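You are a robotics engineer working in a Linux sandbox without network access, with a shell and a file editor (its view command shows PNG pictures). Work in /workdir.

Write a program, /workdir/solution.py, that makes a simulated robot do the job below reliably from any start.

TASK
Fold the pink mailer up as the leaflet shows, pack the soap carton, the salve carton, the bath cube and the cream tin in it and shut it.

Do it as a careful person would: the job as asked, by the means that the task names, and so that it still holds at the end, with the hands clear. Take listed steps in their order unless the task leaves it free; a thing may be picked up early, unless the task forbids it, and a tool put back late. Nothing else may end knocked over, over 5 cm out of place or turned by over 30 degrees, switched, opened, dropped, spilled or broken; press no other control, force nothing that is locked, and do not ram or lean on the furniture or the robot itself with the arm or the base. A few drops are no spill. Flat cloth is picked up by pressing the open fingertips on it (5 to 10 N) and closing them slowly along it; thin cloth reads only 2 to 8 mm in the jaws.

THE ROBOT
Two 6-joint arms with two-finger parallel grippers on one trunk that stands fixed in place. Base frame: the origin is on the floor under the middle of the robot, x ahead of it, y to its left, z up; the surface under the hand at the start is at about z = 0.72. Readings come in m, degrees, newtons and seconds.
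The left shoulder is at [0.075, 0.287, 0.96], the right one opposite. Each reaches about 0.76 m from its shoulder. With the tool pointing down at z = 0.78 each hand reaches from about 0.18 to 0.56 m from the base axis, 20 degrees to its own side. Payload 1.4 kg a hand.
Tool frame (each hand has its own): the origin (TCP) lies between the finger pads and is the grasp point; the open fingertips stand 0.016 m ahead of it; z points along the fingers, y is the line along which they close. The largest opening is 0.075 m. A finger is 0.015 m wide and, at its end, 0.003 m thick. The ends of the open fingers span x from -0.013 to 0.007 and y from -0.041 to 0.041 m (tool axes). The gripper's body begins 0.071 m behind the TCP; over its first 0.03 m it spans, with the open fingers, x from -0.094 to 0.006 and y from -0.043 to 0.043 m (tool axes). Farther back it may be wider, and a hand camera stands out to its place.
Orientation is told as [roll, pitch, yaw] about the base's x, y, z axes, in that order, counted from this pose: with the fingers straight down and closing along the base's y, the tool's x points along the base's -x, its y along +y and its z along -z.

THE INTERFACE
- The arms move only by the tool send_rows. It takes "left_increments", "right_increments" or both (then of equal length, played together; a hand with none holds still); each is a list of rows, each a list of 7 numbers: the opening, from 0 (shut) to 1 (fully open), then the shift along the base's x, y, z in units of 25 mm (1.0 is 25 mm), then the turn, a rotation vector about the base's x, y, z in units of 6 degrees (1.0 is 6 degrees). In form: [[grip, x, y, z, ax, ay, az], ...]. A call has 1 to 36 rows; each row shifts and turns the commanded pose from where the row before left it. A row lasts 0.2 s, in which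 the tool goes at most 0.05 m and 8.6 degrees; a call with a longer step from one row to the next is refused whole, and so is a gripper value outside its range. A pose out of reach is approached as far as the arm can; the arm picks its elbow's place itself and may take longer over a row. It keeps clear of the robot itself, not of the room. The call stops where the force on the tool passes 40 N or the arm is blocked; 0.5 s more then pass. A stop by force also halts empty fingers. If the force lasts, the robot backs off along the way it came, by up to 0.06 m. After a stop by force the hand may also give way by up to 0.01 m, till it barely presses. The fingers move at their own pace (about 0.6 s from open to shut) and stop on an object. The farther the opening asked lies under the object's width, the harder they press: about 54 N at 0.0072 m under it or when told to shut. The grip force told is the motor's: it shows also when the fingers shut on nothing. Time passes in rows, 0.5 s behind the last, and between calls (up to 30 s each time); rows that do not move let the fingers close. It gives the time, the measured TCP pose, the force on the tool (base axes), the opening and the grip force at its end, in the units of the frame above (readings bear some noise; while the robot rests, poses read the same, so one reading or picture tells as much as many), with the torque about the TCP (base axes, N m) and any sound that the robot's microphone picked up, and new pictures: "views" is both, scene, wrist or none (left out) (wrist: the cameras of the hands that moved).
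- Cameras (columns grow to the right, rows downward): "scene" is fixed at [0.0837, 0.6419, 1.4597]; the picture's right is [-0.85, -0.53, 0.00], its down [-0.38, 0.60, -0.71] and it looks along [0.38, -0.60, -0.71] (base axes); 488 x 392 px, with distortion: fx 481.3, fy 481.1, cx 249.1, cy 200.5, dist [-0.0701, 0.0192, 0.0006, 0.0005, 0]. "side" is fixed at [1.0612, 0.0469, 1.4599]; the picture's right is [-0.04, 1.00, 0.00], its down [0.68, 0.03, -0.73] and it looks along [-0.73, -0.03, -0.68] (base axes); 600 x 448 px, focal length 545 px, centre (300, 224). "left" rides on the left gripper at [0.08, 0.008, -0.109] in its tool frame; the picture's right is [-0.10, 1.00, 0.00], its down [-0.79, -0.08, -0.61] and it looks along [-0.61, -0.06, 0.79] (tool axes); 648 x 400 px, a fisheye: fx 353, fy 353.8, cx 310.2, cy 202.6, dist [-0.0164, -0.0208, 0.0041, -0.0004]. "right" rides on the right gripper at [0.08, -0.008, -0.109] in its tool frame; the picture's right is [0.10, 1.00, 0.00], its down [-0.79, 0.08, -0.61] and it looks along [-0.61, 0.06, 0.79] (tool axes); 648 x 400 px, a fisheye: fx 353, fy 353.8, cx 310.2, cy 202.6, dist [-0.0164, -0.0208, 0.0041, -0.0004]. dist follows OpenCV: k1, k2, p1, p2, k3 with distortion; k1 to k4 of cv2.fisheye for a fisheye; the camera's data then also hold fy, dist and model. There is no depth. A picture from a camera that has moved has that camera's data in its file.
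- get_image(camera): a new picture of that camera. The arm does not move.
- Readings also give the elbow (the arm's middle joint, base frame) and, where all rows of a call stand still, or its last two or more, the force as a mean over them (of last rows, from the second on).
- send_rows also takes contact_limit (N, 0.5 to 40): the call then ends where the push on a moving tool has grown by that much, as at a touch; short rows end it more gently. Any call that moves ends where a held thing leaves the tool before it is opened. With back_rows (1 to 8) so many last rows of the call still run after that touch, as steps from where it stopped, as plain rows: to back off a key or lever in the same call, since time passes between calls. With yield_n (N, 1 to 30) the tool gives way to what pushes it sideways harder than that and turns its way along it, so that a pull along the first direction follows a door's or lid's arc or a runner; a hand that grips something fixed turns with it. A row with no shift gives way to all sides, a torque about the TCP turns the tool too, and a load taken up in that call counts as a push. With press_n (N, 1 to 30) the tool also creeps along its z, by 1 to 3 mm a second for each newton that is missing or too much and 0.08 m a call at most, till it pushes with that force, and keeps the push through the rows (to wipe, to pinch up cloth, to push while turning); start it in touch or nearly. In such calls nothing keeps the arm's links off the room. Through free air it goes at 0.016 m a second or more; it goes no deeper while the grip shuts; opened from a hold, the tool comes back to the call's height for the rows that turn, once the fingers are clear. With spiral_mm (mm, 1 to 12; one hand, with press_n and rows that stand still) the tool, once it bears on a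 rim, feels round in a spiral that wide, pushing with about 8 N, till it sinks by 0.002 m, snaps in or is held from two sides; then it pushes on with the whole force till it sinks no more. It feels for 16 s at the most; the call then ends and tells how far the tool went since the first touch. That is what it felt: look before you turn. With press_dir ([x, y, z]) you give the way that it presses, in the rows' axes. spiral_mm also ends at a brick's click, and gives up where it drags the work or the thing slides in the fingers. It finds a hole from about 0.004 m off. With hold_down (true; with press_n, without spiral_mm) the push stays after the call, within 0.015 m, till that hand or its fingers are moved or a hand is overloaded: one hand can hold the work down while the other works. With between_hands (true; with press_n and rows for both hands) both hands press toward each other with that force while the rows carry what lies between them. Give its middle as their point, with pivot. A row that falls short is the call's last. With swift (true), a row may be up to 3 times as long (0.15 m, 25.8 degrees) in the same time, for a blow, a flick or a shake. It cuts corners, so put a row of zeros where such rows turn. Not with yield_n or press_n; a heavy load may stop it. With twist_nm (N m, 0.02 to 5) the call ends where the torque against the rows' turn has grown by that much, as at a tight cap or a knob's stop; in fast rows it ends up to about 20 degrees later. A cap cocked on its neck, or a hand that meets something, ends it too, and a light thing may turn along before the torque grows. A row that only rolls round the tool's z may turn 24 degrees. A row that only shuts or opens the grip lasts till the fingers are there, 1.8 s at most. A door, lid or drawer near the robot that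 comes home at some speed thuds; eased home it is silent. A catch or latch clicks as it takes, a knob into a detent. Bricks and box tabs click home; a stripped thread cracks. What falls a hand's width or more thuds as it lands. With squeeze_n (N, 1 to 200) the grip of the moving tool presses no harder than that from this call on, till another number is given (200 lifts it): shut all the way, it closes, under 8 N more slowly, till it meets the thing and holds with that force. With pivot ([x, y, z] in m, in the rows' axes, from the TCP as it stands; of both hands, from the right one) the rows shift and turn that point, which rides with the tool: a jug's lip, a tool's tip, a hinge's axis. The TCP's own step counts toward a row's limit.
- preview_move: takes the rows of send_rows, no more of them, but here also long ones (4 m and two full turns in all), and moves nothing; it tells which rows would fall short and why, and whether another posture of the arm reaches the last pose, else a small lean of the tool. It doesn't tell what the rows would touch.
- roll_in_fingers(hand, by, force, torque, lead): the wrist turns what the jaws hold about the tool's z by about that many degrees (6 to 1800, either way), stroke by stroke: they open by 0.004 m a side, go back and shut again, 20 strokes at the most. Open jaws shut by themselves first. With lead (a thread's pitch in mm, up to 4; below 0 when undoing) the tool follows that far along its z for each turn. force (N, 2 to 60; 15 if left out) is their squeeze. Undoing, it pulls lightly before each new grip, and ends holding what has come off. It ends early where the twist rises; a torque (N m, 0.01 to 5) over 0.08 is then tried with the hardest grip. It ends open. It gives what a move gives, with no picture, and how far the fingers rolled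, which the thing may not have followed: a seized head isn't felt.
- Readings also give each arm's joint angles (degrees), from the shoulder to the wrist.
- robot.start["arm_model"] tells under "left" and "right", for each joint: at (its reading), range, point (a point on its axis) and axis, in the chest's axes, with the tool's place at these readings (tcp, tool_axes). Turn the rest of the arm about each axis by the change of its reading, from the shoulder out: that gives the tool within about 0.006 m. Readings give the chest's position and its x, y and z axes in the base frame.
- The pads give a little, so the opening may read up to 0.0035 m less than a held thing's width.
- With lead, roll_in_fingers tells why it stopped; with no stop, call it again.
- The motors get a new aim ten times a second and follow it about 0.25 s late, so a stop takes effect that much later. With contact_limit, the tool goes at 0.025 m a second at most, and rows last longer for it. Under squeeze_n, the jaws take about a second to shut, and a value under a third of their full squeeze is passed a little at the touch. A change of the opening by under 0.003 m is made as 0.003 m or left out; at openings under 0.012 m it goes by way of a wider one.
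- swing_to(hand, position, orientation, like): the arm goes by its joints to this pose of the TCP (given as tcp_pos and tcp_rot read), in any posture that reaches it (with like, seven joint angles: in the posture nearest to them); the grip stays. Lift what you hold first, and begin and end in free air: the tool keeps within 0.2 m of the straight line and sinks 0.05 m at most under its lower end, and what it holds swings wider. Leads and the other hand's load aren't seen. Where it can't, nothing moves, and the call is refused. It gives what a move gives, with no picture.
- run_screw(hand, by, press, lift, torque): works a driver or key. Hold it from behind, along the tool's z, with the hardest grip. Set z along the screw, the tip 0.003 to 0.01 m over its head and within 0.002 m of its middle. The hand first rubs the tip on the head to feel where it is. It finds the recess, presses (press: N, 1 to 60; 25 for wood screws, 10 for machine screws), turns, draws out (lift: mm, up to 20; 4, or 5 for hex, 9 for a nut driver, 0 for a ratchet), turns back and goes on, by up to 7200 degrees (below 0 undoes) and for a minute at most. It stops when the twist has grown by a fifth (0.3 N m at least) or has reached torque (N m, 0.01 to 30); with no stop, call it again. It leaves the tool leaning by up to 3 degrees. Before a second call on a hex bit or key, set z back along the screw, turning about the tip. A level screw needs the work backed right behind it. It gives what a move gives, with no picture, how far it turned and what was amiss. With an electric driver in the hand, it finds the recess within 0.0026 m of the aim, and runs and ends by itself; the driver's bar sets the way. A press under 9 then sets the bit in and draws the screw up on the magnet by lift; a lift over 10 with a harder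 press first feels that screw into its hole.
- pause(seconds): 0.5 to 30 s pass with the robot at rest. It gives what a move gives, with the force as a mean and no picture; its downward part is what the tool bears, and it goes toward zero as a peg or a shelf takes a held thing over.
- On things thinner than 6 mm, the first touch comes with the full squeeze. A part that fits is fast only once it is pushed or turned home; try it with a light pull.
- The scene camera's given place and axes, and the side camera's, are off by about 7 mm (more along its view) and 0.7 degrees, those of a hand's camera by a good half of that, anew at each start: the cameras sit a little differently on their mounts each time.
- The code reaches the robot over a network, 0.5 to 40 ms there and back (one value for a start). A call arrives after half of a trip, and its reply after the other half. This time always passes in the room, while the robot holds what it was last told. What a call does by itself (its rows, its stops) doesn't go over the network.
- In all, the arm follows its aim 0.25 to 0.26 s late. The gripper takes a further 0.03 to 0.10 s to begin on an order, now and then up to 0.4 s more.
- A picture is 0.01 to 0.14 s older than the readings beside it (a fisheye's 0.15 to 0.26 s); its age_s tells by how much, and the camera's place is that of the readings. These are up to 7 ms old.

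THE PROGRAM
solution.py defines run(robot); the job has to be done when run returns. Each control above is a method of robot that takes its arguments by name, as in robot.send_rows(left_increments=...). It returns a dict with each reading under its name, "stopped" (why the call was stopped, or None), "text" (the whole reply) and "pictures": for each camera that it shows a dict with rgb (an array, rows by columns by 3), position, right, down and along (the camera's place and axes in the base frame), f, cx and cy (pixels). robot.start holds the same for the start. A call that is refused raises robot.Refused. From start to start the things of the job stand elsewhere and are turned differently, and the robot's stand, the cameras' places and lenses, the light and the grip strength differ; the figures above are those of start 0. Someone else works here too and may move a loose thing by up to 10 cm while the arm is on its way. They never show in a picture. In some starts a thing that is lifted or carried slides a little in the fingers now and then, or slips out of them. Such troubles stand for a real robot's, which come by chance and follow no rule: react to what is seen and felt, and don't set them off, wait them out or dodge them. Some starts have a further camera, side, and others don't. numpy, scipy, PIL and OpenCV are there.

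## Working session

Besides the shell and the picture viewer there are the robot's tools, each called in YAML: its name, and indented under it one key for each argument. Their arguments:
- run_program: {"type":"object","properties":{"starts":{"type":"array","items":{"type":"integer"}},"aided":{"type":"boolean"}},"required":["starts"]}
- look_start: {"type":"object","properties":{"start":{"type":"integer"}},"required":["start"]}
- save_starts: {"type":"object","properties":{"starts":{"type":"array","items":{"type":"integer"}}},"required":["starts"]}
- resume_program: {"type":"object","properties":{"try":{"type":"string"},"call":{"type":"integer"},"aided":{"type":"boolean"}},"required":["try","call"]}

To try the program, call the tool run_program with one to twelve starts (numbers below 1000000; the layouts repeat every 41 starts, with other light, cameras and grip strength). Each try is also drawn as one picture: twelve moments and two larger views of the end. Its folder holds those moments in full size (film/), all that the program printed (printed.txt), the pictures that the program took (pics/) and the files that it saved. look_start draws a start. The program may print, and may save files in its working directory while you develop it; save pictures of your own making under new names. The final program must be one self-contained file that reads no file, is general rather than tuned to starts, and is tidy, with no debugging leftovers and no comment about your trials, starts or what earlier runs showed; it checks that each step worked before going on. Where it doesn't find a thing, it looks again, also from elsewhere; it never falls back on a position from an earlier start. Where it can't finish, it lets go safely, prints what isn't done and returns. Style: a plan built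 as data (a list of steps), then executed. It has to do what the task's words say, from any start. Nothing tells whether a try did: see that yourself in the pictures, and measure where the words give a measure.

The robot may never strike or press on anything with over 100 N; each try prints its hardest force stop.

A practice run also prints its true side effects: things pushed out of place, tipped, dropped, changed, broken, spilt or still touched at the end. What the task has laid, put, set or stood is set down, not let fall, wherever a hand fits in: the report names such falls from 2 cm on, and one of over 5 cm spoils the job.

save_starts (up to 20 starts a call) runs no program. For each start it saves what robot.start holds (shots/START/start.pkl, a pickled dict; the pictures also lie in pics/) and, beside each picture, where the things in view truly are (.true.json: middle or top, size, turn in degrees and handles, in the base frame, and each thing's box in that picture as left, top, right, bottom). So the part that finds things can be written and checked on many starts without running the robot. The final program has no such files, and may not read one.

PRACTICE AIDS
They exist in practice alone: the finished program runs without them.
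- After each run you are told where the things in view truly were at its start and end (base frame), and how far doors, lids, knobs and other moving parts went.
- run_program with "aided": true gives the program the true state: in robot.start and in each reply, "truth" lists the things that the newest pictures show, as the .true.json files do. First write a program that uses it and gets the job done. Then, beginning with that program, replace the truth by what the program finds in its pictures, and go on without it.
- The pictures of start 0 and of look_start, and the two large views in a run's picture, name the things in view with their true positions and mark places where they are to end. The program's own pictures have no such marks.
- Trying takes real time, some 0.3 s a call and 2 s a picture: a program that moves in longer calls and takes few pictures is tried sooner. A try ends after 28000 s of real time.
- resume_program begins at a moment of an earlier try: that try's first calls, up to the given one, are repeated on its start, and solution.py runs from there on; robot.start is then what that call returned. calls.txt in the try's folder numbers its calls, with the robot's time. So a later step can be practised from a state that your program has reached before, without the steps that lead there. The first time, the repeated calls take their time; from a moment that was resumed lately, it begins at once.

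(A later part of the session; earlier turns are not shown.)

```bash
cd /workdir/dev; cat folds.py
```

```text
from job import *

# ---------------------------------------------------------------- folding the tray


def finger(opening):
    """The end of one finger, in the hand's frame; with a negative opening, of the other."""
    return 0, opening / 2, 0


def push(force, rotation, tip):
    """Force and torque about the hand's middle for a push with one of its points."""
    return np.r_[force, np.cross(rotation @ np.asarray(tip, float), force) / 1000]


def panel(name, angles):
    return BLANK.poses(angles)[name]


def hold_down(side, x, y, rotation, force):
    side.approach(at((x, y, 28), rotation), 0)
    side.go(at((x, y, 3), rotation), load(0, 0, -force), speed=8)


def lift_off(side, x=0, z=30):
    side.go(load(), moved(side.here, x=x, z=z))


def prise_up(side, edge, y, span, roll):
    """Lifts a flat flap: one finger pins the card behind its crease while the other grips its edge and rolls it up."""
    anchor, level = (edge - span, y, CARD), math.degrees(CARD / span)

    def stand(lean, pin, toe):
        rotation = tilted(0, lean)
        return (at(anchor, rotation, finger(span)), None,
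                push(-pin * Z, rotation, finger(span)) + push(-toe * Z, rotation, finger(-span)))

    start = stand(level, 0, 0)[0]
    side.approach(moved(start, z=30), min(OPEN, span + 13), confirm=True)
    side.go(moved(start, z=8), start, stand(level, 4, 4), speed=6, wait=1)
    side.go(jaws(span), wait=3)
    side.go(stand(level, 22, 5), wait=1)
    side.go(jaws(span - 8), wait=4, squeeze_n=10)
    side.go(stand(level, 22, 2.5), stand(level, 22, 0),
            *(stand(-angle, 22, -min(2, angle / 2.5)) for angle in (0, 2, 5, *np.linspace(9, roll, 4))), wait=2)
    top, _, pin = stand(-roll, 17.6, 0)
    side.go((None, min(OPEN, span + 14), pin), (moved(top, x=4), None, ()),
            at(np.add(anchor, (4, 0, 45)), tilted(), finger(span)), squeeze_n=200)


# For each wall: the hand's slant on the ear, how far along it and at what angle it is taken, where and how the other
# hand holds the blank meanwhile, and the crank's way as (wall's angle, ear's angle, upward push).
CRANKS = {
    'back': (28, 32, 66, (60, 0, tilted(0, 25, 0), 10),
             ((15, 55, 1), (30, 48, 1), (60, 28, 0), (90, 0, -1), (110, -15, -3), (125, -24, -4), (140, -30, -5))),
    'front': (43, 24, 60, (55, -15, tilted(90, 25, -10), 8),
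              ((30, 42, 0), (60, 30, 0), (75, 15, 0), (90, -8, -1), (105, -25, -3), (120, -30, -4), (142, -36, -5))),
}


def raise_wall(side, wall):
    """Takes the wall by its ear and cranks it well past upright, so that it stands when it springs back."""
    slant, along, taken, holder, way = CRANKS[wall]
    s, ear, rest, fork = (1 if wall == 'back' else -1), wall + ' ear', side.angle(wall), 36

    def on_ear(bend, fold, slant=slant, along=along, height=41, opening=0, lag=0):
        rotation = turn(-Y * lag) @ turn(Z * s * slant) @ tilted(0, 90)
        return panel('right ' + ear, {wall: bend, 'right ' + ear: fold}) @ at(
            (95 + along, s * (54 + height), 0 if opening else CARD / 2), rotation, finger(-opening))

    def under(x, y, z):
        return panel(wall, {wall: rest}) @ at((x, s * y, z), turn(Z * s * 10) @ tilted(0, 52), finger(-fork))

    if side.angle(ear) < 10 and rest < 8:
        prise_up(side, 145, s * 76, 64, 29)
        side.expect({ear: 15})
    side.approach(under(160, 88, 14), fork, confirm=True)
    hold_down(side.other, *holder)
    side.go(under(150, 87, 5.5), under(135, 85, 5.5), speed=6)
    side.go(*(on_ear(rest, fold, slant * share, 38, 36, fork, lag) for fold, lag, share in
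              ((30, 15, 0.45), (45, 10, 0.7), (taken, 4, 1))), on_ear(rest, taken, opening=fork), speed=6)
    side.go(*((on_ear(rest, taken, opening=fork * share), fork * share) for share in (0.75, 0.5, 0.25, 0)), wait=3)
    side.expect({ear: taken})
    side.job.require(side.hand.width > 1.2, f'the {ear} is not in the fingers')
    lift_off(side.other, x=10, z=20)
    side.job.stand_back(side.other.hand)
    way = [(on_ear(bend, fold), None, (0, 0, force)) for bend, fold, force in way if bend > rest + 10]
    side.go(*way, speed=6)
    side.job.pause(6)
    side.go(*way[-2:-4:-1], (way[-4][0], None, ()), speed=8)
    side.go(jaws(24), jaws(24), drawn_back(side.here, 50), speed=10)
    side.expect({wall: 70, ear: -3})


# The way of the shut fingers behind each ear: its angle; how far along it, up it and off it they are; their lean.
SWEEPS = {
    'back': ((0, 66, 28, 20, 0, 55, -5), (0, 35, 28, 20, 0, 55, -5), (25, 33, 26, 13, 0, 50, -20),
             (50, 35, 22, 6, 0, 45, -27), (90, 41, 17, 4, 0, 32, -38), (125, 42, 16, 5, 0, 25, -42),
             (160, 42, 16, 5, 0, 10, -45)),
    'front': ((0, 66, 26, 22, -45, 32, -20), (0, 34, 26, 22, -45, 32, -20), (45, 38, 22, 6, -30, 36, -25),
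              (90, 42, 16, 4, -10, 38, -20), (125, 42, 16, 6, 0, 35, -15), (160, 42, 16, 7, 0, 28, -6)),
}


def fold_ears(side):
    """Sweeps both ears of one side far in, so that they spring back to a right angle."""
    hold_down(side.other, 140, 0, tilted(60, 20, -10), 14)
    for wall, sweep in SWEEPS.items():
        s, ear, way = (1 if wall == 'back' else -1), wall + ' ear', []
        if wall == 'front' or side.angle(ear) < 40:
            for fold, along, height, off, *lean in sweep:
                pose = panel('right ' + ear, {wall: side.angle(wall), 'right ' + ear: fold})
                way.append((at(carry(pose, (95 + along, s * (54 + height), -off)), tilted(*lean)), 0,
                            pose[:3, 2] * 0.8 * (fold > 30)))
            side.approach(way[0][0], 0, confirm=wall == 'back')
            side.go(*way[1:], speed=8, wait=1)
            side.go((way[-2][0], 0, ()), way[-3][0], moved(way[-3][0], x=25), moved(way[-3][0], x=50, z=25), speed=12)
            side.expect({ear: 82})
    lift_off(side.other)


def start_side_wall(side):
    prise_up(side, 222.3, -26, 58.5, 35)
    side.expect({'top': 2, 'inner': 14})


def on_inner(outer, top, inner, along, y=0, off=0):
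    """The inner wall's pose for these angles, and a point on its outer face."""
    pose = panel('right inner', {'right outer': outer, 'right top': top, 'right inner': inner})
    return pose, carry(pose, (163 + along, y, -off))


def clasp(side, confirm=False):
    """Takes hold of a finished side wall."""
    rotation = tilted(0, 0, -28)
    side.approach(at((95, -32, 80), rotation), 30, confirm)
    side.go(at((95, -12, 40), rotation), (at((95, -12, 39), rotation), 0), wait=3, speed=10, squeeze_n=20)
    side.go(load(0, 0, -12))


def unclasp(side):
    side.go(load(), (moved(side.here, z=1), 30), moved(side.here, y=-22, z=43), squeeze_n=200, speed=12)


def stand_up_side(side):
    """Gets a finger under the side's end and swings the side upright; it springs back about half way."""
    fork = 36

    def under(point, out, back):
        return at(point, tilted(0, out, back), finger(-fork))

    def behind(outer, bend, out, back, along=44, off=0):
        return under(on_inner(outer, bend, bend, along, 0, off)[1], out, back)

    side.approach(under((235, 0, 14), 50, -8), fork, confirm=True)
    if side.other.angle('outer') < 80:
        hold_down(side.other, 55, 0, tilted(20, 15, -24), 14)
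    side.go(under((225, 0, 5), 50, -8), under((212, 0, 5), 50, -8), speed=6)
    side.go(behind(6, 10, 50, -8), behind(25, 11, 50, -10), behind(50, 10, 45, -15), behind(75, 10, 40, -20),
            behind(90, 14, 35, -25), speed=8)
    side.go(behind(70, 10, 35, -25), behind(40, 9, 45, -15), behind(40, 9, 45, -15, 75, 10), speed=10)
    side.expect({'outer': 42, 'top': 1, 'inner': 16})


def clamped(outer, top, force=0, along=4):
    """The waypoint with the fingers on both faces of the inner wall, their ends that far from the top crease."""
    pose = panel('right top', {'right outer': outer, 'right top': top})
    grip = at((156.3 + along, -34, CARD / 2), turn(Y * 90) @ tilted(0, 0, -30))
    return pose @ grip, None, turn(-Y * outer) @ Z * force


def crease_top(side):
    """Clamps the inner crease flat and bends the stiffer top crease alone, past a right angle."""
    rest, bend = side.angle('outer'), side.angle('top') + side.angle('inner') / 2
    side.approach(clamped(rest, bend, along=76)[0], 50)
    side.go(clamped(rest, bend, along=14), speed=10)
    side.go(clamped(rest, bend), speed=4, wait=1)
    side.go(jaws(0), wait=5, squeeze_n=200)
    side.job.require(1.2 < side.hand.width < 4.5, 'the side is not in the fingers')
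    side.go(clamped(40, 45, -2.5), clamped(18, 85, -4), clamped(4, 111, -4.5), speed=6)
    side.job.pause(4)
    side.go(clamped(20, 88, -1), clamped(48, 58, 1.5), speed=6)
    side.go((clamped(38, 60)[0], 30, ()), clamped(30, 62, along=76), speed=8)
    side.expect({'outer': 24, 'top': 55, 'inner': 12})


FLANK, SLOPE = (-22, 0, -18), tilted(-90, 44, 0)


def bear_on_ears(side):
    """Holds the mailer down with the flanks of the open fingers on this side's ears, as far from the root of either."""
    back, front = (56 * math.cos(math.radians(side.angle(wall))) for wall in ('back', 'front'))
    y = 1 + (back - front) / 2
    side.approach(at((99, y, 78), SLOPE, FLANK), 74, confirm=True)
    side.go(at((99, y, 60), SLOPE, FLANK), (None, None, push(-13 * Z, SLOPE, FLANK)), speed=6, wait=1)


def gather(side, opening, wait=1):
    """Leads the ears with the fingers that bear on them: the nearer these are, the farther in lean front and back wall."""
    side.go((at((97, 0, 46 + opening / 5), SLOPE, FLANK), opening), speed=1, wait=wait)
    side.expect({'front': 89, 'back': 90})


def tuck_ears(side):
    """Pushes both ears in, so that they do not stand over the flat side."""
    rotation = tilted(-90, 35, 0)
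    side.approach(at((135, 0, 38), rotation), 44)
    side.go(at((84, 0, 34), rotation), speed=8, wait=1)
    side.go(at((135, 0, 42), rotation), speed=14)
    side.expect({'front ear': 88, 'back ear': 88})


PALM = (6, 0, -80)


def raked(out):
    """A hand that leans far along a side wall, and by that much out over it."""
    return turn(Y * out) @ tilted(0, 0, -47)


def astride(x, z, out=0):
    """The hand's pose across a side wall."""
    return at((x, 26, z), raked(out))


def on_wall(outer, top, inner, along, out, force, off=0):
    """The waypoint with one fingertip on the inner wall and the other behind the outer wall, at these angles."""
    point, across = on_inner(outer, top, inner, along, 26, off)[1], turn(Y * out) @ X
    face = panel('right outer', {'right outer': outer})
    opening = min(44, (point - face[:3, 3]) @ face[:3, 2] / max(0.1, -across @ face[:3, 2]))
    return at(point, raked(out), finger(opening)), opening, force


def push_up_side(side):
    """Pushes the outer wall upright from behind; it springs back about half way."""
    def behind(outer, off=3, along=47):
        return at(carry(panel('right outer', {'right outer': outer}), (98.3 + along, -10, -off)),
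                  tilted(0, 60 - outer / 3, -20))

    rest = max(15, side.angle('outer'))
    side.approach(behind(rest, 7, 85), 0)
    side.go(behind(rest, 6), *((behind(outer), 0, turn(-Y * outer) @ Z * 2) for outer in (rest + 15, 70, 94)), speed=6, wait=3)
    side.go((behind(70), 0, ()), behind(40, 6), behind(40, 6, 85), speed=10)
    side.expect({'outer': 50})


def lean_in(side):
    """Brings the side nearly upright, so that it has passed the lid's wing."""
    rest, top, inner = map(side.angle, ('outer', 'top', 'inner'))
    side.approach(*on_wall(rest, top, inner, 18, 42, (), off=16)[:2])
    side.go(on_wall(rest + 2, top + 2, inner, 18, 42, ()), on_wall(76, top + 12, inner + 4, 22, 40, (-1.5, 0, -1)), speed=5)


def roll_in(side, gathering):
    """Leads the inner wall over the ears and down between the front and the back wall, which get more room if it sticks."""
    leaning, level = side.here, on_wall(89, 82, 25, 24, 30, (-1, 0, -3))
    for opening in (34, 39, 45):
        if gathering:
            gather(side.other, opening, wait=2)
        side.go(level, speed=4, wait=1)
        if side.actual[2, 3] < level[0][2, 3] + 5.5:
            break
        side.go((leaning, None, (-1.5, 0, 0)), speed=4)
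    side.go(on_wall(89, 90, 42, 30, 12, (-1.5, 0, -2.5)), speed=4)
    side.job.require(side.actual[2, 3] < 49, 'the inner wall does not go down')
    side.expect({'top': 60, 'inner': 35})


def squeeze(side):
    """Slides down on both faces of the double wall and squeezes it shut."""
    side.go((astride(83, 27, 2), 36, (-1.5, 0, -2)), (astride(84, 16, -4), 34), speed=4, wait=1)
    side.go((astride(90, 16, -4), 22, (-1.5, 0, -1)), (astride(95, 16, 5), 0, (-1, 0, 0)), wait=4, speed=2, squeeze_n=200)
    for _ in range(3):
        if side.hand.width > 11.5:
            side.go(*(astride(95, 16, out) for out in (10, -4, 10, 3)), wait=1, speed=3)
    side.job.require(6 < side.hand.width < 11.5, 'the side wall does not close')


def press_tabs(side, clicks, gathering):
    """Bears on the fold with the palm till the tabs click; the fingers, gripping askew, keep them over their slots."""
    def bearing(z, down, opening):
        return astride(middle, z, -7), opening, push(-down * Z, raked(-7), PALM)

    for grip, opening in ((8, 16), (11, 12), (14, 12)):
        middle = side.actual[0, 3] - 2
        side.go(bearing(17, 3, 17), wait=1, speed=4)
        side.go(bearing(16, 4, 0), wait=5, squeeze_n=grip)
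        side.go(bearing(12, 10, 0), bearing(11, 22, 0), speed=2, wait=3)
        if gathering and side.job.body.clicks < clicks + 2:
            gather(side.other, opening, wait=2)
        side.go(bearing(11, 22, 17), wait=3, squeeze_n=200)
        if side.job.body.clicks >= clicks + 2:
            break
        side.go(bearing(17, 2, 17), (astride(middle + 2, 16), 0, ()), speed=4, wait=3)
    side.job.require(side.job.body.clicks > clicks, 'the tabs do not click')
    side.expect({'outer': 90, 'top': 90, 'inner': 90})
    side.go(bearing(11, 2, 18), (astride(middle + 2, 16), 26, ()), speed=3)
    side.go(moved(astride(middle + 2, 80), y=-25), speed=10)


def fold_side(side):
    """Makes one double side wall, while the other hand keeps the tray square and in its place."""
    job, other, second = side.job, side.other, side.other.angle('outer') > 80
    if side.angle('outer') < 20 and side.angle('top') + side.angle('inner') < 8:
        start_side_wall(side)
    if side.angle('top') > 30:
        job.survey({side.crease('outer'): 90, side.crease('inner'): 110})
    if second:
        clasp(other, confirm=True)
    if side.angle('top') < 30:
        if second:
            tuck_ears(side)
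        stand_up_side(side)
        job.look([side.hand], {side.crease('outer'): SPRUNG_BACK})
        job.require(side.angle('outer') > 22, 'the side has not come up')
        crease_top(side)
        push_up_side(side)
        if not second:
            lift_off(other, z=70)
    elif side.angle('outer') < 44:
        push_up_side(side)
    clicks = job.body.clicks
    if not second:
        bear_on_ears(other)
    if side.angle('outer') > 75:
        side.approach(moved(astride(88, 80), y=-25), 36)
    else:
        lean_in(side)
        if not second:
            gather(other, 27)
        roll_in(side, not second)
    if not second:
        gather(other, 22)
    squeeze(side)
    press_tabs(side, clicks, not second)
    if second:
        unclasp(other)
        side.expect({'front': 89.5, 'back': 90})
    else:
        lift_off(other, x=10, z=35)


# ---------------------------------------------------------------- shutting the lid
# With the back wall upright, the lid's frame is the mailer's, turned about the lid's crease.


def lid_at(angle):
    return about((0, 54, 59.05), X * angle)


def on_wing(lid, x, y, z=108, out=72, opening=0):
    """The hand's pose across the lid's edge; the lower the lid is, the nearer to its end, to pass over the side wall."""
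    return lid_at(lid) @ at((x, y, z + np.interp(lid, (20, 50), (0, 23))), tilted(90, out, 0), finger(opening))


def hold_lid(side):
    """Pinches the lid across its flat wing."""
    lid = side.angle('lid')
    side.approach(on_wing(lid, 155, 54, 112, 68), 34, confirm=True)
    side.go(on_wing(lid, 66, 54, 94, 68), speed=10)
    side.go((on_wing(lid, 65, 54, 94, 68), 0), wait=4, squeeze_n=40)
    side.job.require(side.hand.width > 1.2, 'the lid is not in the fingers')


def fold_wing(side):
    """Sweeps the wing round with one finger and pinches it flat on the lid; the hand keeps holding both."""
    lid, opening = side.angle('lid'), 42
    swing = [(38, 18)] + [(39 * math.cos(a) + 4 * math.sin(a), 4 * math.cos(a) - 39 * math.sin(a))
                          for a in np.radians([15, 35, 60, 85, 105, 122])]
    way = [on_wing(lid, 87 + x, 54 + y, 112, opening=opening) for x, y in swing]
    side.approach(moved(way[0], x=22), opening)
    side.go(way[0])
    side.track(way[1:])
    side.go((on_wing(lid, 66, 51), 0, ()), speed=3, wait=4, squeeze_n=40)
    side.expect({'wing': 172})
    side.job.require(side.hand.width > 3.5, 'the wing is not folded')


def release_wing(side, lid):
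    side.go((on_wing(lid, 72, 44), 28, ()), (on_wing(lid, 88, 42), 36), on_wing(lid, 130, 42),
            speed=5, squeeze_n=200)
    side.expect({'wing': 100})


def on_tuck(lid, tuck, along, back, opening, force=0, off=0):
    """The waypoint with the front finger on the tuck, that far from its crease."""
    pose = panel('tuck', {'back': 90, 'lid': lid, 'tuck': tuck})
    return at(carry(pose, (25, 216.2 + along, -off)), tilted(90, 0, -back), finger(opening)), opening, pose[:3, 2] * force


def wedge(lid, back, push, across=0, tuck=120, along=29):
    """The waypoint with the tuck's crease between the fingers, which push toward the lid's crease and across that."""
    front, rear = math.radians(180 - tuck - lid + back), math.radians(lid - back)
    opening = along * math.cos(front) * (math.tan(rear) + math.tan(front)) + 3
    return *on_tuck(lid, tuck, along, back, opening)[:2], lid_at(lid + 8)[:3, :3] @ (0, -across, -push)


def on_lid(lid, back, off, opening=72):
    """Pose and opening with the rear finger on the lid, that far from its end."""
    return at(carry(lid_at(lid), (25, 55.35, 163.5 - off)), tilted(90, 0, -back), finger(-opening)), opening


def fold_tuck(side, lid):
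    """Sweeps the tuck down onto the wings, harder where it does not yield. Tells whether it sits between the fingers."""
    def behind(tuck, force, off=2, along=43):
        return on_tuck(lid + 2, tuck, along - tuck / 14, lid + 2 - tuck / 18, opening, force, off)

    reached, force, opening = side.angle('tuck'), 3, 52
    side.approach(behind(reached - 8, 0, 20, 66)[0], opening)
    side.go(behind(reached - 8, 0, 20), behind(reached, 1), speed=10)
    side.other.go(load(0, 2.5, -3))
    while reached < 96 and force < 13:
        side.go(behind(min(reached + 25, 112), force), speed=7)
        _, y, z = carry(inverse(lid_at(lid + 2)) @ side.actual, finger(opening))
        before, reached = reached, math.degrees(math.atan2(54 - y, z - 163.5))
        force += 1.5 * (reached < before + 11)
    side.other.go(load())
    for force in (8, 10, 12):
        side.go(wedge(lid, lid - 4, force, 1.5), speed=4, wait=2)
        short = (inverse(side.here) @ side.actual)[2, 3]
        if short > -1.5:
            break
    side.go(wedge(lid, lid - 4, 5.5, 1))
    return abs(short) < 7.5


def fold_wings(side):
    """Folds both wings in; the other hand goes on holding the lid and its wing."""
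    job, other, rest = side.job, side.other, min(55, side.angle('lid'))
    side.expect({'lid': rest})
    first = other.angle('wing') < 30
    if first:
        hold_lid(other)
        fold_wing(side)
        grip = other.here
        other.go((grip, 34, ()), drawn_back(grip, 25), moved(drawn_back(grip, 25), x=70, z=15),
                 speed=10, wait=1, squeeze_n=200)
        job.look([other.hand])
    fold_wing(other)
    if first:
        release_wing(side, rest)
    other.go(on_wing(max(17, rest), 66, 51), speed=5, wait=1)
    side.expect({'lid': max(15, rest)})


BACKSTOP = tilted(0, 54, 5)


def lead_tuck_in(side):
    """Folds the tuck and leads it in behind the front wall, while the other hand backs the tray."""
    job, other = side.job, side.other
    for tries in range(1, 4):
        job.look([side.hand], {'lid': 60, 'tuck': 90} if tries > 1 else {'lid': 60})
        rest = side.angle('lid')
        if fold_tuck(side, rest):
            break
        side.go((side.here, 60, ()), drawn_back(side.here, 85), speed=8)
        side.approach(on_wing(rest, 190, 54, 112), 42)
        job.require(tries < 3, 'the tuck does not fold')
    side.expect({'tuck': 116})
    release_wing(other, rest)
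    other.go(moved(other.here, x=32, y=28))
    other.approach(at((45, 78, 48), BACKSTOP), 0)
    other.go(at((-2, 70, 40), BACKSTOP), at((-4, 61, 40), BACKSTOP), speed=6)
    side.expect({'lid': 45, 'tuck': 60})
    for lid, back in ((28, 17), (45, 25), (58, 30), (64, 33), (70, 36), (74, 37), (78, 38), (82, 38)):
        if lid == 45:
            other.go(load(0, -2, 0))
        if rest < lid <= 70 or lid > 70 and side.actual[2, 3] > 81:
            side.go(wedge(lid, back, 6.5, 1.5), speed=5)
    other.go(load())
    side.go((*on_lid(72, 25, 26, 50), (0, 0, -3)), (*on_lid(76, 15, 24), (0, 0, -4)), speed=4, wait=1)


def shut_lid(side):
    """Folds the wings and the tuck in, unless they are in, and presses the lid down."""
    job, other, ajar = side.job, side.other, side.angle('lid') > 68
    if ajar:
        side.approach(*on_lid(side.angle('lid') - 18, 12, 24))
    else:
        fold_wings(side)
        lead_tuck_in(side)
    for lid, force in ((84, 5), (90, 12)):
        side.go((*on_lid(lid, 11, 24), (0, 0, -force)), speed=4, wait=1)
    job.pause(25 if ajar else 8)
    side.go(load(), on_lid(60, 10, 24)[0], speed=4)
    side.go(moved(side.here, z=45), speed=12)
    if not ajar:
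        other.go(at((10, 72, 42), BACKSTOP), at((45, 78, 48), BACKSTOP), speed=8)
    side.expect({'lid': 90, 'tuck': 88})
    job.look([side.hand], {'lid': 100})
    if side.angle('lid') < 68:
        side.expect({'tuck': 50})
        job.look([side.hand], {'lid': 100, 'tuck': 100})
```

```bash
cd /workdir/dev; cat body.py job.py
```

```text
from kin import *
from scipy.spatial import cKDTree
from scipy.spatial.distance import cdist

# ---------------------------------------------------------------- moving the hands
# Poses are those of the point between the fingers' ends, with the tool's axes, in
# the world: the base's frame, raised to the table.

HANDS = ('left', 'right')
TABLE = frame(origin=(0, 0, 720))
TIPS = frame(origin=(0, 0, 15.5))
OPEN = 75.0
TRUNK = np.array([155.0, 131.0])
ARM_BALLS = 21
STIFFNESS = np.array([78.0, 78.0, 78.0, 10.0, 10.0, 10.0])
FRICTION = np.array([0.25, 0.76, 0.28, 0.15, 0.34, 0.35])


FINGER = np.array([(0, -6, 6, 2.5), (15, -19, 7, 5), (35, -37, 8, 10), (50, -53, 9, 17), (63, -84, 10, 28)], float)


class Trouble(Exception):
    """A step did not go as planned."""


def block(*spans, step=14.0):
    """Points on the faces of a box."""
    axes = [np.linspace(a, b, math.ceil((b - a) / step) + 1) for a, b in spans]
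    grid = np.stack(np.meshgrid(*axes), -1).reshape(-1, 3)
    return grid[np.any([(grid[:, i] == a) | (grid[:, i] == b) for i, (a, b) in enumerate(spans)], 0)]


def finger_points(opening):
    points = []
    for depth in (0, 7, 15, 25, 35, 43, 50, 57, 63):
        low, high, thick = (np.interp(depth, FINGER[:, 0], FINGER[:, i]) for i in (1, 2, 3))
        for x in np.linspace(low, high, 3 + depth // 15):
            points += [(x, s * (opening / 2 + y), -depth) for s in (1, -1) for y in (0, thick)]
    return np.array(points)


@functools.lru_cache(maxsize=None)
def hand_shape(opening, side):
    """Balls (x, y, z, radius) that stand for the gripper, in the frame of its tips."""
    wide = 30 + opening / 2
    points = np.concatenate([finger_points(opening), block((-94, 10), (-wide, wide), (-80, -68), step=20),
                             block((-94, 6), (-43, 43), (-102, -80), step=20)])
    balls = [(-44, 0, -depth, 31) for depth in (120, 140, 160, 185)] + [(-80, 0, -112, 18), (86, -8 * side, -138, 19)]
    balls += [(x, -8 * side, -138, 7) for x in range(-10, 70, 10)]
    return np.concatenate([np.c_[points, np.zeros(len(points))], balls])


def gap(first, second):
    return (cdist(first[:, :3], second[:, :3]) - first[:, 3:] - second[:, 3]).min()


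class Hand:
    """One arm with what is known of its errors, and what it was last told."""

    burden, aim_is_sure, trim = None, True, 0.0

    def __init__(self, name, start):
        self.name = name
        self.side = 1 if name == 'right' else -1
        self.arm = Arm(start['arm_model'][name], np.array(start['chest position']))
        self.mount = inverse(tool_pose(start, name) @ TIPS) @ camera_pose(start['pictures'][name])
        self.way = np.zeros(6)
        self.force = np.zeros(6)
        self.set_errors(np.zeros(18))
        self.read(start)
        self.aim = tool_pose(start, name)
        self.goal, self.opening = self.pose, min(OPEN, self.width)
        self.wanted = self.joints

    def set_errors(self, errors):
        """Offsets of the joints, of the camera on the hand and of the arm's foot: six numbers each."""
        self.errors = errors
        self.offsets = errors[:6] * [0, 1, 1, 1, 1, 1]
        foot = frame(origin=self.arm.points[0])
        self.base = inverse(TABLE) @ foot @ nudge(errors[12:]) @ inverse(foot)
        self.camera = self.mount @ nudge(errors[6:12])

    def read(self, reply):
        self.joints = self.arm.joints(tool_pose(reply, self.name))
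        self.width = 1000 * reply[self.name + '_grip_width']
        self.felt = np.array(reply[self.name + '_contact_force'])

    def pose_at(self, joints):
        return self.base @ self.arm.chain(joints + self.offsets)[0] @ TIPS

    @property
    def pose(self):
        return self.pose_at(self.joints)

    @property
    def lag(self):
        return np.linalg.norm((self.pose - self.goal)[:3, 3])

    @property
    def grip(self):
        return min(1.0, max(0.0, float(self.opening) / OPEN))

    @property
    def holds(self):
        return self.width > (self.burden.width - 6 if self.burden else 1.2)

    def joints_for(self, pose):
        joints = self.arm.joints(inverse(self.base) @ pose @ inverse(TIPS))
        return None if joints is None else joints - self.offsets

    def margin(self, pose):
        return self.arm.margin(self.joints_for(pose))

    def spare(self, pose, opening):
        """How far the arm keeps from its limits (degrees) and from the robot's body (mm), whichever is less."""
        margin = self.margin(pose) - 1
        return margin if margin < -10 else min(margin, self.body_gap(self.shape(pose, opening)))

    def reaches(self, pose, opening, spare=0):
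        return self.spare(pose, opening) >= spare

    def body_gap(self, shape):
        """What is left of the room that the robot keeps between the arm and its trunk, and the hand and its shoulder."""
        beyond, hand = shape[:, [0, 2]] - TRUNK, shape[:-ARM_BALLS]
        trunk = np.linalg.norm(np.maximum(beyond, 0), axis=1) + np.minimum(beyond.max(1), 0) - shape[:, 3]
        shoulder = cdist(carry(self.base, self.arm.points[:2]), hand[:, :3]) - hand[:, 3]
        return min(trunk.min() - 12, shoulder.min() - 70)

    def shape(self, pose, opening):
        """Balls that stand for the hand and its arm, in the world."""
        hand = hand_shape(2 * round(float(opening) / 2), self.side)
        tool, points, axes = self.arm.chain(self.joints_for(pose) + self.offsets)
        _, shoulder, elbow, wrist, yoke, _ = carry(self.base, points)
        centre = carry(self.base @ tool, self.arm.centre)
        links = [np.c_[np.linspace(shoulder, elbow, 8), np.full(8, 36)], np.c_[np.linspace(elbow, wrist, 9), np.full(9, 36)],
                 [(*wrist, 45), (*(centre + 65 * unit(yoke - centre)), 37), (*(wrist + centre) / 2, 36)],
                 [(*pose[:3, 3], self.burden.radius if self.burden else 0)]]
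        return np.concatenate([np.c_[carry(pose, hand[:, :3]), hand[:, 3]], *links])

    def levers(self, joints):
        """The joints' torques for a unit push of the tips along, and a unit twist about, each of the world's axes."""
        tool, points, axes = self.arm.chain(joints)
        return np.c_[np.cross(axes, (tool @ TIPS)[:3, 3] - points) / 1000, axes]

    def lacking(self):
        """The further push at the tips that would make up for the joints' lag."""
        give = np.degrees(self.levers(self.joints)[:, :3] / STIFFNESS[:, None])
        return np.linalg.solve(give.T @ give + 0.004 * np.eye(3), give.T @ (self.wanted - self.joints))

    def take_up_lag(self):
        """Leads the joints from now on by what they have fallen short."""
        self.trim = np.clip(self.trim + 0.9 * (self.wanted - self.joints), -1.5, 1.5)

    def aim_for(self, pose, opening, force):
        """What to tell the arm to bring the tips to a pose and push there: led ahead by the joints' friction and give."""
        joints = self.joints_for(pose)
        self.way = np.clip(self.way + (joints - self.wanted) / 0.03, -1, 1)
        lead = self.trim + FRICTION * self.way + np.degrees(self.levers(joints) @ force / STIFFNESS)
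        self.wanted, self.goal, self.opening, self.force = joints, pose, opening, force
        return self.arm.chain(joints + lead)[0], self.grip

    def step_to(self, aim):
        """The shift and turn to a new aim, in the units of a row."""
        step = np.r_[(aim - self.aim)[:3, 3] / 25, turn_of(aim[:3, :3] @ self.aim[:3, :3].T) / 6]
        self.aim = aim
        return step


class Body:
    """Both hands."""

    def __init__(self, robot):
        self.robot = robot
        self.hands = {name: Hand(name, robot.start) for name in HANDS}
        self.left, self.right = self.hands.values()
        self.reply, self.clicks, self.draw = robot.start, 0, np.random.default_rng(0)

    def lay_out(self, paths, speed):
        """Cuts paths of (pose, opening, force) into steps of one row, the same number for each hand."""
        steps = {hand: [(hand.goal, hand.opening, hand.force)] for hand in paths}
        for index in range(max(map(len, paths.values()))):
            legs, count = {}, 1
            for hand, path in paths.items():
                begin = steps[hand][-1]
                point = path[index] if index < len(path) else begin
                point = point if isinstance(point, tuple) else (point,)
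                end = tuple(old if new is None else np.asarray(new, float)
                            for old, new in zip(begin, point + (None, None)))
                far = np.linalg.norm((end[0] - begin[0])[:3, 3]) / speed
                round_ = np.linalg.norm(turn_of(end[0][:3, :3] @ begin[0][:3, :3].T)) / min(8.0, 2 + speed / 4)
                count = max(count, math.ceil(max(far, round_, np.linalg.norm((end[2] - begin[2]) * [1, 1, 1, 5, 5, 5]) / 4)))
                legs[hand] = begin, end
            for hand, (begin, end) in legs.items():
                for share in np.arange(1, count + 1) / count:
                    steps[hand].append((blend(begin[0], end[0], share), begin[1] + share * (end[1] - begin[1]),
                                        begin[2] + share * (end[2] - begin[2])))
        return {hand: list_[1:] for hand, list_ in steps.items()}

    def check(self, steps):
        """Raises where a hand would not reach, or the arms would meet."""
        for hand, list_ in steps.items():
            least = min(0, hand.spare(hand.goal, hand.opening) - 0.5)
            for pose, opening, _ in list_:
                if not hand.reaches(pose, opening, least):
                    raise Trouble(f'the {hand.name} hand cannot reach {pose[:3, 3].round()}')
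        shapes = {hand: hand.shape(hand.goal, hand.opening) for hand in self.hands.values()}
        least = min(8.0, gap(*shapes.values()) - 1)
        for index in range(len(next(iter(steps.values())))):
            shapes.update({hand: hand.shape(*list_[index][:2]) for hand, list_ in steps.items()})
            if gap(*shapes.values()) < least:
                raise Trouble('the arms would meet')

    def move(self, paths, speed=30.0, wait=0, **options):
        steps = self.lay_out(paths, speed)
        self.check(steps)
        aims = [{hand: hand.aim_for(*step) for hand, step in zip(steps, together)} for together in zip(*steps.values())]
        aims += aims[-1:] * wait
        idle = {hand: (hand.aim, hand.grip) for hand in self.hands.values() if hand not in paths}
        for _ in range(6):
            aims = self.play(aims, options)
            if not aims:
                return
            if idle:
                self.play([idle], {})
        raise Trouble('the fingers keep catching on something')

    def play(self, aims, options):
        """Sends the aims as rows. Gives those that are left if the fingers' loss of a passing touch has stopped them."""
        rows = []
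        for index, together in enumerate(aims):
            new = {hand: (grip, hand.step_to(aim)) for hand, (aim, grip) in together.items()}
            parts = math.ceil(max(max(np.linalg.norm(step[:3]) / 1.95, np.linalg.norm(step[3:]) / 1.4, 1e-9)
                                  for _, step in new.values()))
            rows += [(index, {hand: [grip, *(step / parts).tolist()] for hand, (grip, step) in new.items()})] * parts
        for first in range(0, len(rows), 36):
            call, before = rows[first:first + 36], self.reply
            reply = self.robot.send_rows(views='none', **options,
                                         **{hand.name + '_increments': [row[hand] for _, row in call] for hand in aims[0]})
            self.take(reply)
            if reply['stopped'] or any('out of reach' in key for key in reply):
                halted = list(self.hands.values() if reply['stopped'] else aims[0])
                for hand in halted:
                    hand.aim, hand.aim_is_sure = tool_pose(reply if hand in aims[0] else before, hand.name), False
                lost = re.search(r'row (\d+) \((left|right) hand.*held thing left', str(reply['stopped']))
                if lost:
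                    index, hand = call[min(int(lost[1]), len(call)) - 1][0], self.hands[lost[2]]
                    if aims[index].get(hand, (None, hand.grip))[1] > 0 or hand.holds:
                        return aims[index:]
                for hand in halted:
                    hand.goal, hand.wanted, hand.force = hand.pose, hand.joints, np.zeros(6)
                raise Trouble(f'a move was stopped: {reply["stopped"] or "out of reach"}')
        return []

    def renew_aim(self, hand):
        """Rows count from the robot's own aim, which a stop leaves a little uncertain; a swing on the spot sets it anew."""
        angles = Rotation.from_matrix(hand.aim[:3, :3] @ DOWN).as_euler('xyz', degrees=True)
        with contextlib.suppress(self.robot.Refused):
            self.take(self.robot.swing_to(hand=hand.name, position=(hand.aim[:3, 3] / 1000).tolist(),
                                          orientation=angles.tolist(), like=list(self.reply[hand.name + '_joint angles'])))
            hand.aim_is_sure = True

    def route(self, hand, poses):
        """Poses along a way through these, on which the joints turn evenly; None where one is out of reach."""
        if min(map(hand.margin, poses[1:])) < 1:
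            return None
        way = []
        for a, b in zip(poses, poses[1:]):
            first, last = hand.joints_for(a), hand.joints_for(b)
            count = math.ceil(max(np.linalg.norm((b - a)[:3, 3]) / 30, np.abs(last - first).max() / 6, 1e-9))
            way += [hand.pose_at(first + share * (last - first)) for share in np.arange(1, count + 1) / count] + [b]
        return way

    def room(self, hand, pose, opening, things):
        """How far the hand and its arm keep from the things, the table, the trunk and the other arm."""
        shape = hand.shape(pose, opening)
        other = self.left if hand is self.right else self.right
        near = things.query(shape[:, :3], distance_upper_bound=100)[0]
        return min((near - shape[:, 3]).min(), (shape[:, 2] - shape[:, 3]).min(), hand.body_gap(shape), pose[0, 3] - TRUNK[0] - 15,
                   gap(shape, other.shape(other.goal, other.opening)) - 6)

    def find_way(self, hand, pose, opening, points):
        """A clear way to a pose: straight, over the top, or round by poses drawn at random."""
        def raised(base, height, aside=0):
            return frame(base[:3, :3], [base[0, 3], base[1, 3] - hand.side * aside, max(height, base[2, 3])])

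        def detours():
            yield []
            for aside in (0, 60, 120):
                for height in (70, 110, 150, 200):
                    yield [raised(here, height, aside), raised(pose, height, aside)]
            for _ in range(150):
                yield [frame(turn(draw.normal(0, 12, 3)) @ end[:3, :3], end[:3, 3] + draw.normal([-30, -40 * hand.side, 60], 45))
                       for end in (here, pose)]

        if hand.margin(pose) < 1:
            raise Trouble(f'the {hand.name} hand cannot reach {pose[:3, 3].round()}')
< truncated lines 297-391 >
...)]
        if hand:
            doubt = np.array([1.2, 0.3]) * (1 + np.linalg.norm(hand.force[:3]) / 4) if self.calibrated else (30, 5)
            view = View(picture, hand.pose @ hand.camera, doubt, balls, hand)
        else:
            view = View(picture, self.fixed[camera], (0.7, 0.1) if self.calibrated else (7, 0.7), balls)
        view.screen = self.mailer
        return view

    def views(self, hands):
        return [self.view(camera) for camera in (*(hand.name for hand in hands), *self.fixed)]

    def watch_pose(self, hand):
        """A pose beside the mailer, clear of its lid's swing, from which the hand's camera sees much of it."""
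        picture, centre = self.robot.start['pictures'][hand.name], self.mailer.pose[:3, 3]
        options = []
        for heading, far, height, lean in itertools.product((55, 70, 85, 100), (200, 240), (130, 170), (15, 25, 35)):
            swing = turn(Z * hand.side * heading)
            pose = frame(swing @ turn(-Y * lean) @ DOWN, centre + swing @ [-far, 0, height])
            if hand.margin(pose) > 8:
                column, row = project(picture, pose @ hand.camera, self.mailer.points[::10]).T
                seen = np.mean((row > 0) & (row < 200) & (column > 0) & (column < 648))
                options.append((seen - far / 2000 + self.body.draw.normal(0, 0.01), pose))
        for free in (LID_ROOM, LID_ROOM[:0]):
            things = cKDTree(np.r_[self.obstacles(), carry(self.mailer.pose, free)])
            for _, pose in sorted(options, key=lambda option: -option[0]):
                if self.body.room(hand, pose, 0, things) > 22:
                    return pose
        raise Trouble(f'there is no place for the {hand.name} hand to watch from')

    def stand_back(self, *hands):
        """Brings the hands to where they watch the mailer."""
        for hand in hands:
            then = self.watching.get(hand.name)
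            if then is None or offset(then, self.mailer.pose, 200) > 20:
                self.travel(hand, self.watch_pose(hand), 0, wait=1)
                self.watching[hand.name] = self.mailer.pose
            if not hand.aim_is_sure:
                self.body.renew_aim(hand)

    def look(self, hands, loose=None):
        """Finds the mailer anew; loose has the greatest angles of unknown creases. Gives how far it was off, and the views."""
        views, before, loose = self.views(hands), self.mailer, dict(loose or {})
        for name in HANDS:
            if name + ' outer' in loose and before.angles[name + ' top'] < 30:
                loose[name + ' outer'] = SPRUNG_BACK
        locked = ('front', 'back') if before.angles['left inner'] > 80 else ()
        found = follow(before, views, loose, locked)[0]
        right, wrong = agreement(found, views)
        creeping = [crease for crease in ('front', 'back', 'lid') if before.angles[crease] > 8 and crease not in locked]
        self.mailer = before.changed(found.pose, {crease: found.angles[crease] for crease in (*loose, *creeping)})
        self.require(right > 4 * wrong + 2000, 'the mailer is not seen well')
        return offset(found.pose, before.pose), views

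    def confirm(self, hand):
        """Makes sure that the mailer is still in its place, now that a hand has come near."""
        before = self.mailer
        self.require(self.look([hand])[0] < 12, 'the mailer has moved')
        self.mailer = self.mailer.changed(blend(before.pose, self.mailer.pose, 0.5))

    def survey(self, loose=None):
        hands = list(self.body.hands.values())
        self.stand_back(*hands)
        return self.look(hands, loose)[1]

    def on_mat(self, margin=0):
        x, y = GROUND[..., 0], GROUND[..., 1]
        return (x > self.near + margin) & (x < self.far - margin) & (y > self.right + margin) & (y < self.left - margin)

    def find_item(self, name, views, allowed):
        return find_item(name, FORMS[name] if name in self.fallen else FORMS[name][:1], views, allowed & self.on_mat(-40))

    def find_items(self, views, names):
        """Looks for these items all over the table; gives the names of those that do not show."""
        found = {name: self.find_item(name, views, True) for name in names}
        self.items.update({name: item for name, item in found.items() if item})
        return [name for name, item in found.items() if not item]

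    def view_tray(self, hand, x):
        """A view down into the tray, between the open fingers."""
        self.travel(hand, self.mailer.pose @ at((x, -52, 100), tilted(0, 0, -4)), OPEN, wait=1)
        return self.view(hand.name)

    def seek_items(self, names):
        """Looks for these items in the tray and from above either side of the table, till all are found."""
        hands, views = list(self.body.hands.values()), []
        self.stand_back(*hands)
        for hand in hands if self.mailer.angles['left top'] > 60 else ():
            with contextlib.suppress(Trouble):
                views.append(self.view_tray(hand, 35 * hand.side))
                self.stand_back(hand)
        for aside, ahead in ((300, 360), (420, 430), (220, 450), (380, 280)):
            for hand in hands:
                with contextlib.suppress(Trouble):
                    self.travel(hand, frame(turn(-Y * 10) @ DOWN, (ahead, -hand.side * aside, 150)), OPEN, wait=1)
                    views.append(self.view(hand.name))
            missing = self.find_items(views + self.views([]), names)
            if not missing:
                return
        raise Trouble(f'the {" and the ".join(missing)} cannot be found')

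    def calibration_poses(self, hand):
        """Poses of many kinds from which the hand's camera sees a good part of the flat blank."""
        picture, centre = self.robot.start['pictures'][hand.name], self.mailer.pose[:3, 3]
        things, draw = cKDTree(self.obstacles()), self.body.draw
        for _ in range(4000):
            rotation = turn([hand.side * draw.uniform(-15, 55), draw.uniform(-35, 15), 0]) @ turn(
                Z * hand.side * draw.uniform(-70, 110)) @ DOWN
            pose = frame(rotation, centre + draw.uniform([-120, -50, 65], [100, 200, 170]) * [1, -hand.side, 1])
            if hand.margin(pose) > 8 and pose[0, 3] < centre[0] + 100:
                column, row = project(picture, pose @ hand.camera, carry(self.mailer.pose, BLANK.rim)).T
                seen = (row > 0) & (row < 240) & (column > 0) & (column < 648)
                if seen.mean() > 0.5 and np.ptp(BLANK.rim[seen, 0]) > 300 and self.body.room(hand, pose, OPEN, things) > 55:
                    yield pose

    def get_bearings(self):
        """Finds the blank, works out the errors of arms and cameras from pictures of it, and maps the table."""
        hands, stiff = list(self.body.hands.values()), np.r_[30, 30, 10, np.full(len(BLANK.creases), 0.01)]
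        self.calibrated = False
        views = self.views(hands)
        self.mailer = fit(search(Thing('mailer', BLANK, np.eye(4)), views, range(-180, 180, 5)), views, stiff, WIDE)[0]
        self.far = self.mailer.pose[0, 3] + 290
        shots = []

        def note(view, camera):
            located = locate_camera(view, self.mailer)
            if located:
                shots.append((camera, view, view.hand.joints if view.hand else view.pose, *located))

        for view, camera in zip(views, (*HANDS, *self.fixed)):
            note(view, camera)
        for hand, other in (hands, hands[::-1]):
            self.stand_back(other)
            for pose in itertools.islice(self.calibration_poses(hand), 22):
                if sum(shot[0] == hand.name for shot in shots) < 11:
                    with contextlib.suppress(Trouble):
                        self.travel(hand, pose, OPEN, wait=1)
                        note(self.view(hand.name), hand.name)
        self.stand_back(*hands)
        for camera in (*HANDS, *self.fixed):
            note(self.view(camera), camera)
        self.require(all(sum(shot[0] == name for shot in shots) > 5 for name in HANDS), 'the blank is not seen well')
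        motion, miss = calibrate(hands, [(view.hand, *rest) for _, view, *rest in shots])
        for hand in hands:
            hand.goal = hand.pose_at(hand.wanted)
        self.mailer = self.mailer.changed(motion @ self.mailer.pose)
        self.require(miss < 1.2, 'the pictures of the blank do not agree')
        located = {}
        for camera, view, _, pose, _ in shots:
            view.pose, view.doubt = motion @ pose, (1.2, 0.3)
            located[camera] = view.pose
        self.fixed = {camera: located[camera] for camera in self.fixed if camera in located}
        self.calibrated = True
        views = [shot[1] for shot in shots]
        self.near, self.far, self.right, self.left = map_table(views, self.mailer)
        missing = self.find_items(views, GOODS)
        if missing:
            self.seek_items(missing)

    def let_go(self, first='right'):
        """One hand after the other takes its push off, opens and draws back from whatever it touches."""
        for hand in sorted(self.body.hands.values(), key=lambda hand: hand.name != first):
            if hand.name not in self.watching:
                opening = min(OPEN, hand.width + (0 if hand.width < 1.2 else 30 if hand.width < 20 else 10))
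                for point in ((hand.pose, None, np.zeros(6)), jaws(opening)):
                    with contextlib.suppress(Trouble):
                        self.move({hand: [point]}, wait=2, squeeze_n=200)
                for pose in (moved(drawn_back(hand.goal, 75), z=10), moved(hand.goal, z=75), drawn_back(hand.goal, 35)):
                    with contextlib.suppress(Trouble):
                        self.move({hand: [pose]}, speed=10, wait=1)
                        break
                with contextlib.suppress(Trouble):
                    self.move({hand: [moved(hand.goal, z=35)]}, speed=12, wait=1)


class Side:
    """One hand at its side of the mailer. Poses are given as for the right side and are mirrored for the left."""

    def __init__(self, job, name):
        self.job, self.name, self.hand = job, name, job.body.hands[name]
        self.mirror, self.mirror_tool = np.diag([self.hand.side, 1, 1, 1]), np.diag([1, self.hand.side, 1, 1])

    @property
    def other(self):
        return Side(self.job, HANDS[self.name == 'left'])

    @property
    def axes(self):
        return (self.job.mailer.pose @ self.mirror)[:3, :3]

    @property
    def here(self):
        return self.mirror @ inverse(self.job.mailer.pose) @ self.hand.goal @ self.mirror_tool

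    @property
    def actual(self):
        pose = self.hand.goal if self.job.rehearsing else self.hand.pose
        return self.mirror @ inverse(self.job.mailer.pose) @ pose @ self.mirror_tool

    def world(self, pose):
        return self.job.mailer.pose @ self.mirror @ pose @ self.mirror_tool

    def crease(self, name):
        return name if name in BLANK.creases else f'{self.name} {name}'

    def angle(self, name):
        return self.job.mailer.angles[self.crease(name)]

    def expect(self, angles):
        self.job.mailer = self.job.mailer.changed(angles={self.crease(name): angle for name, angle in angles.items()})

    def go(self, *waypoints, **options):
        """Moves through waypoints: poses, or (pose, opening, push) with None for what stays."""
        path = []
        for point in waypoints:
            pose, opening, force = ((point if isinstance(point, tuple) else (point,)) + (None, None))[:3]
            if force is not None:
                force = (np.r_[force, np.zeros(6)][:6].reshape(2, 3) @ self.axes.T * [[1], [self.hand.side]]).ravel()
            path.append((None if pose is None else self.world(pose), opening, force))
        return self.job.move({self.hand: path}, **options)

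    def approach(self, pose, opening, confirm=False):
        """Travels to a pose by a clear way. With confirm it then makes sure that the mailer is still in its place."""
        self.job.travel(self.hand, self.world(pose), opening, wait=int(confirm))
        if confirm:
            self.job.confirm(self.hand)

    def track(self, poses, most=9.0, within=5.0):
        """Goes from pose to pose and pushes as much harder as it takes to get there."""
        force = self.axes.T @ self.hand.force[:3]
        for pose in poses:
            for _ in range(3):
                self.go((pose, None, force), speed=7)
                force = force + 0.9 * self.axes.T @ self.hand.lacking()
                force *= min(1, most / (np.linalg.norm(force) + 1e-9))
                if self.hand.lag < within:
                    break


def thinned(points):
    return 10.0 * np.unique(np.round(points / 10), axis=0)


class Rehearsal(Job):
    """A stand-in for the job that only notes, in the mailer's frame, the poses that actions take and the room they need."""

    rehearsing = True

    def __init__(self, job):
        self.__dict__.update(job.__dict__)
        self.body = copy.copy(job.body)
        self.body.hands = {name: copy.copy(hand) for name, hand in job.body.hands.items()}
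        self.poses, self.room = [], np.zeros((0, 3))

    def move(self, paths, **options):
        room = [self.room, carry(inverse(self.mailer.pose), self.mailer.points)]
        for hand, path in paths.items():
            for pose, opening, _ in path:
                hand.width = hand.opening = hand.opening if opening is None else opening
                if pose is not None:
                    hand.goal, local = pose, inverse(self.mailer.pose) @ pose
                    self.poses.append((hand, local, hand.opening))
                    balls = hand_shape(2 * round(hand.opening / 2), hand.side)
                    room += [carry(local, balls[:, :3]) + np.outer(balls[:, 3], way) for way in (X, -X, Y, -Y, -Z)]
        self.room = thinned(np.concatenate(room))
        return {}

    def travel(self, hand, pose, opening, **options):
        self.move({hand: [(pose, opening, None)]})

    def look(self, hands, loose=None):
        return 0, []

    def skip(self, *_):
        pass

    require = stand_back = survey = pause = skip

    def slack(self, stance, floor=0.0):
        """What is to spare, roughly in degrees, with the mailer at that pose; the count ends once it is under floor."""
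        room = carry(stance, self.room)
        least = min((stance[0, 3] - self.near + 20) / 3, (self.far - (room[:, 0] - room[:, 2] / 5).max()) / 3)
        for index, (hand, local, opening) in enumerate(self.poses):
            pose = stance @ local
            least = min(least, hand.margin(pose), (pose[0, 3] - self.near + 42) / 3 if pose[2, 3] < 12 else 99)
            if least >= floor and pose[0, 3] < 420:
                least = min(least, hand.body_gap(hand.shape(pose, opening)) / 1.5)
            if least < floor:
                self.poses.insert(0, self.poses.pop(index))
                break
        return least

    def footprint(self, stance):
        return carry(stance, self.room[self.room[:, 2] < 40])[:, :2]
```

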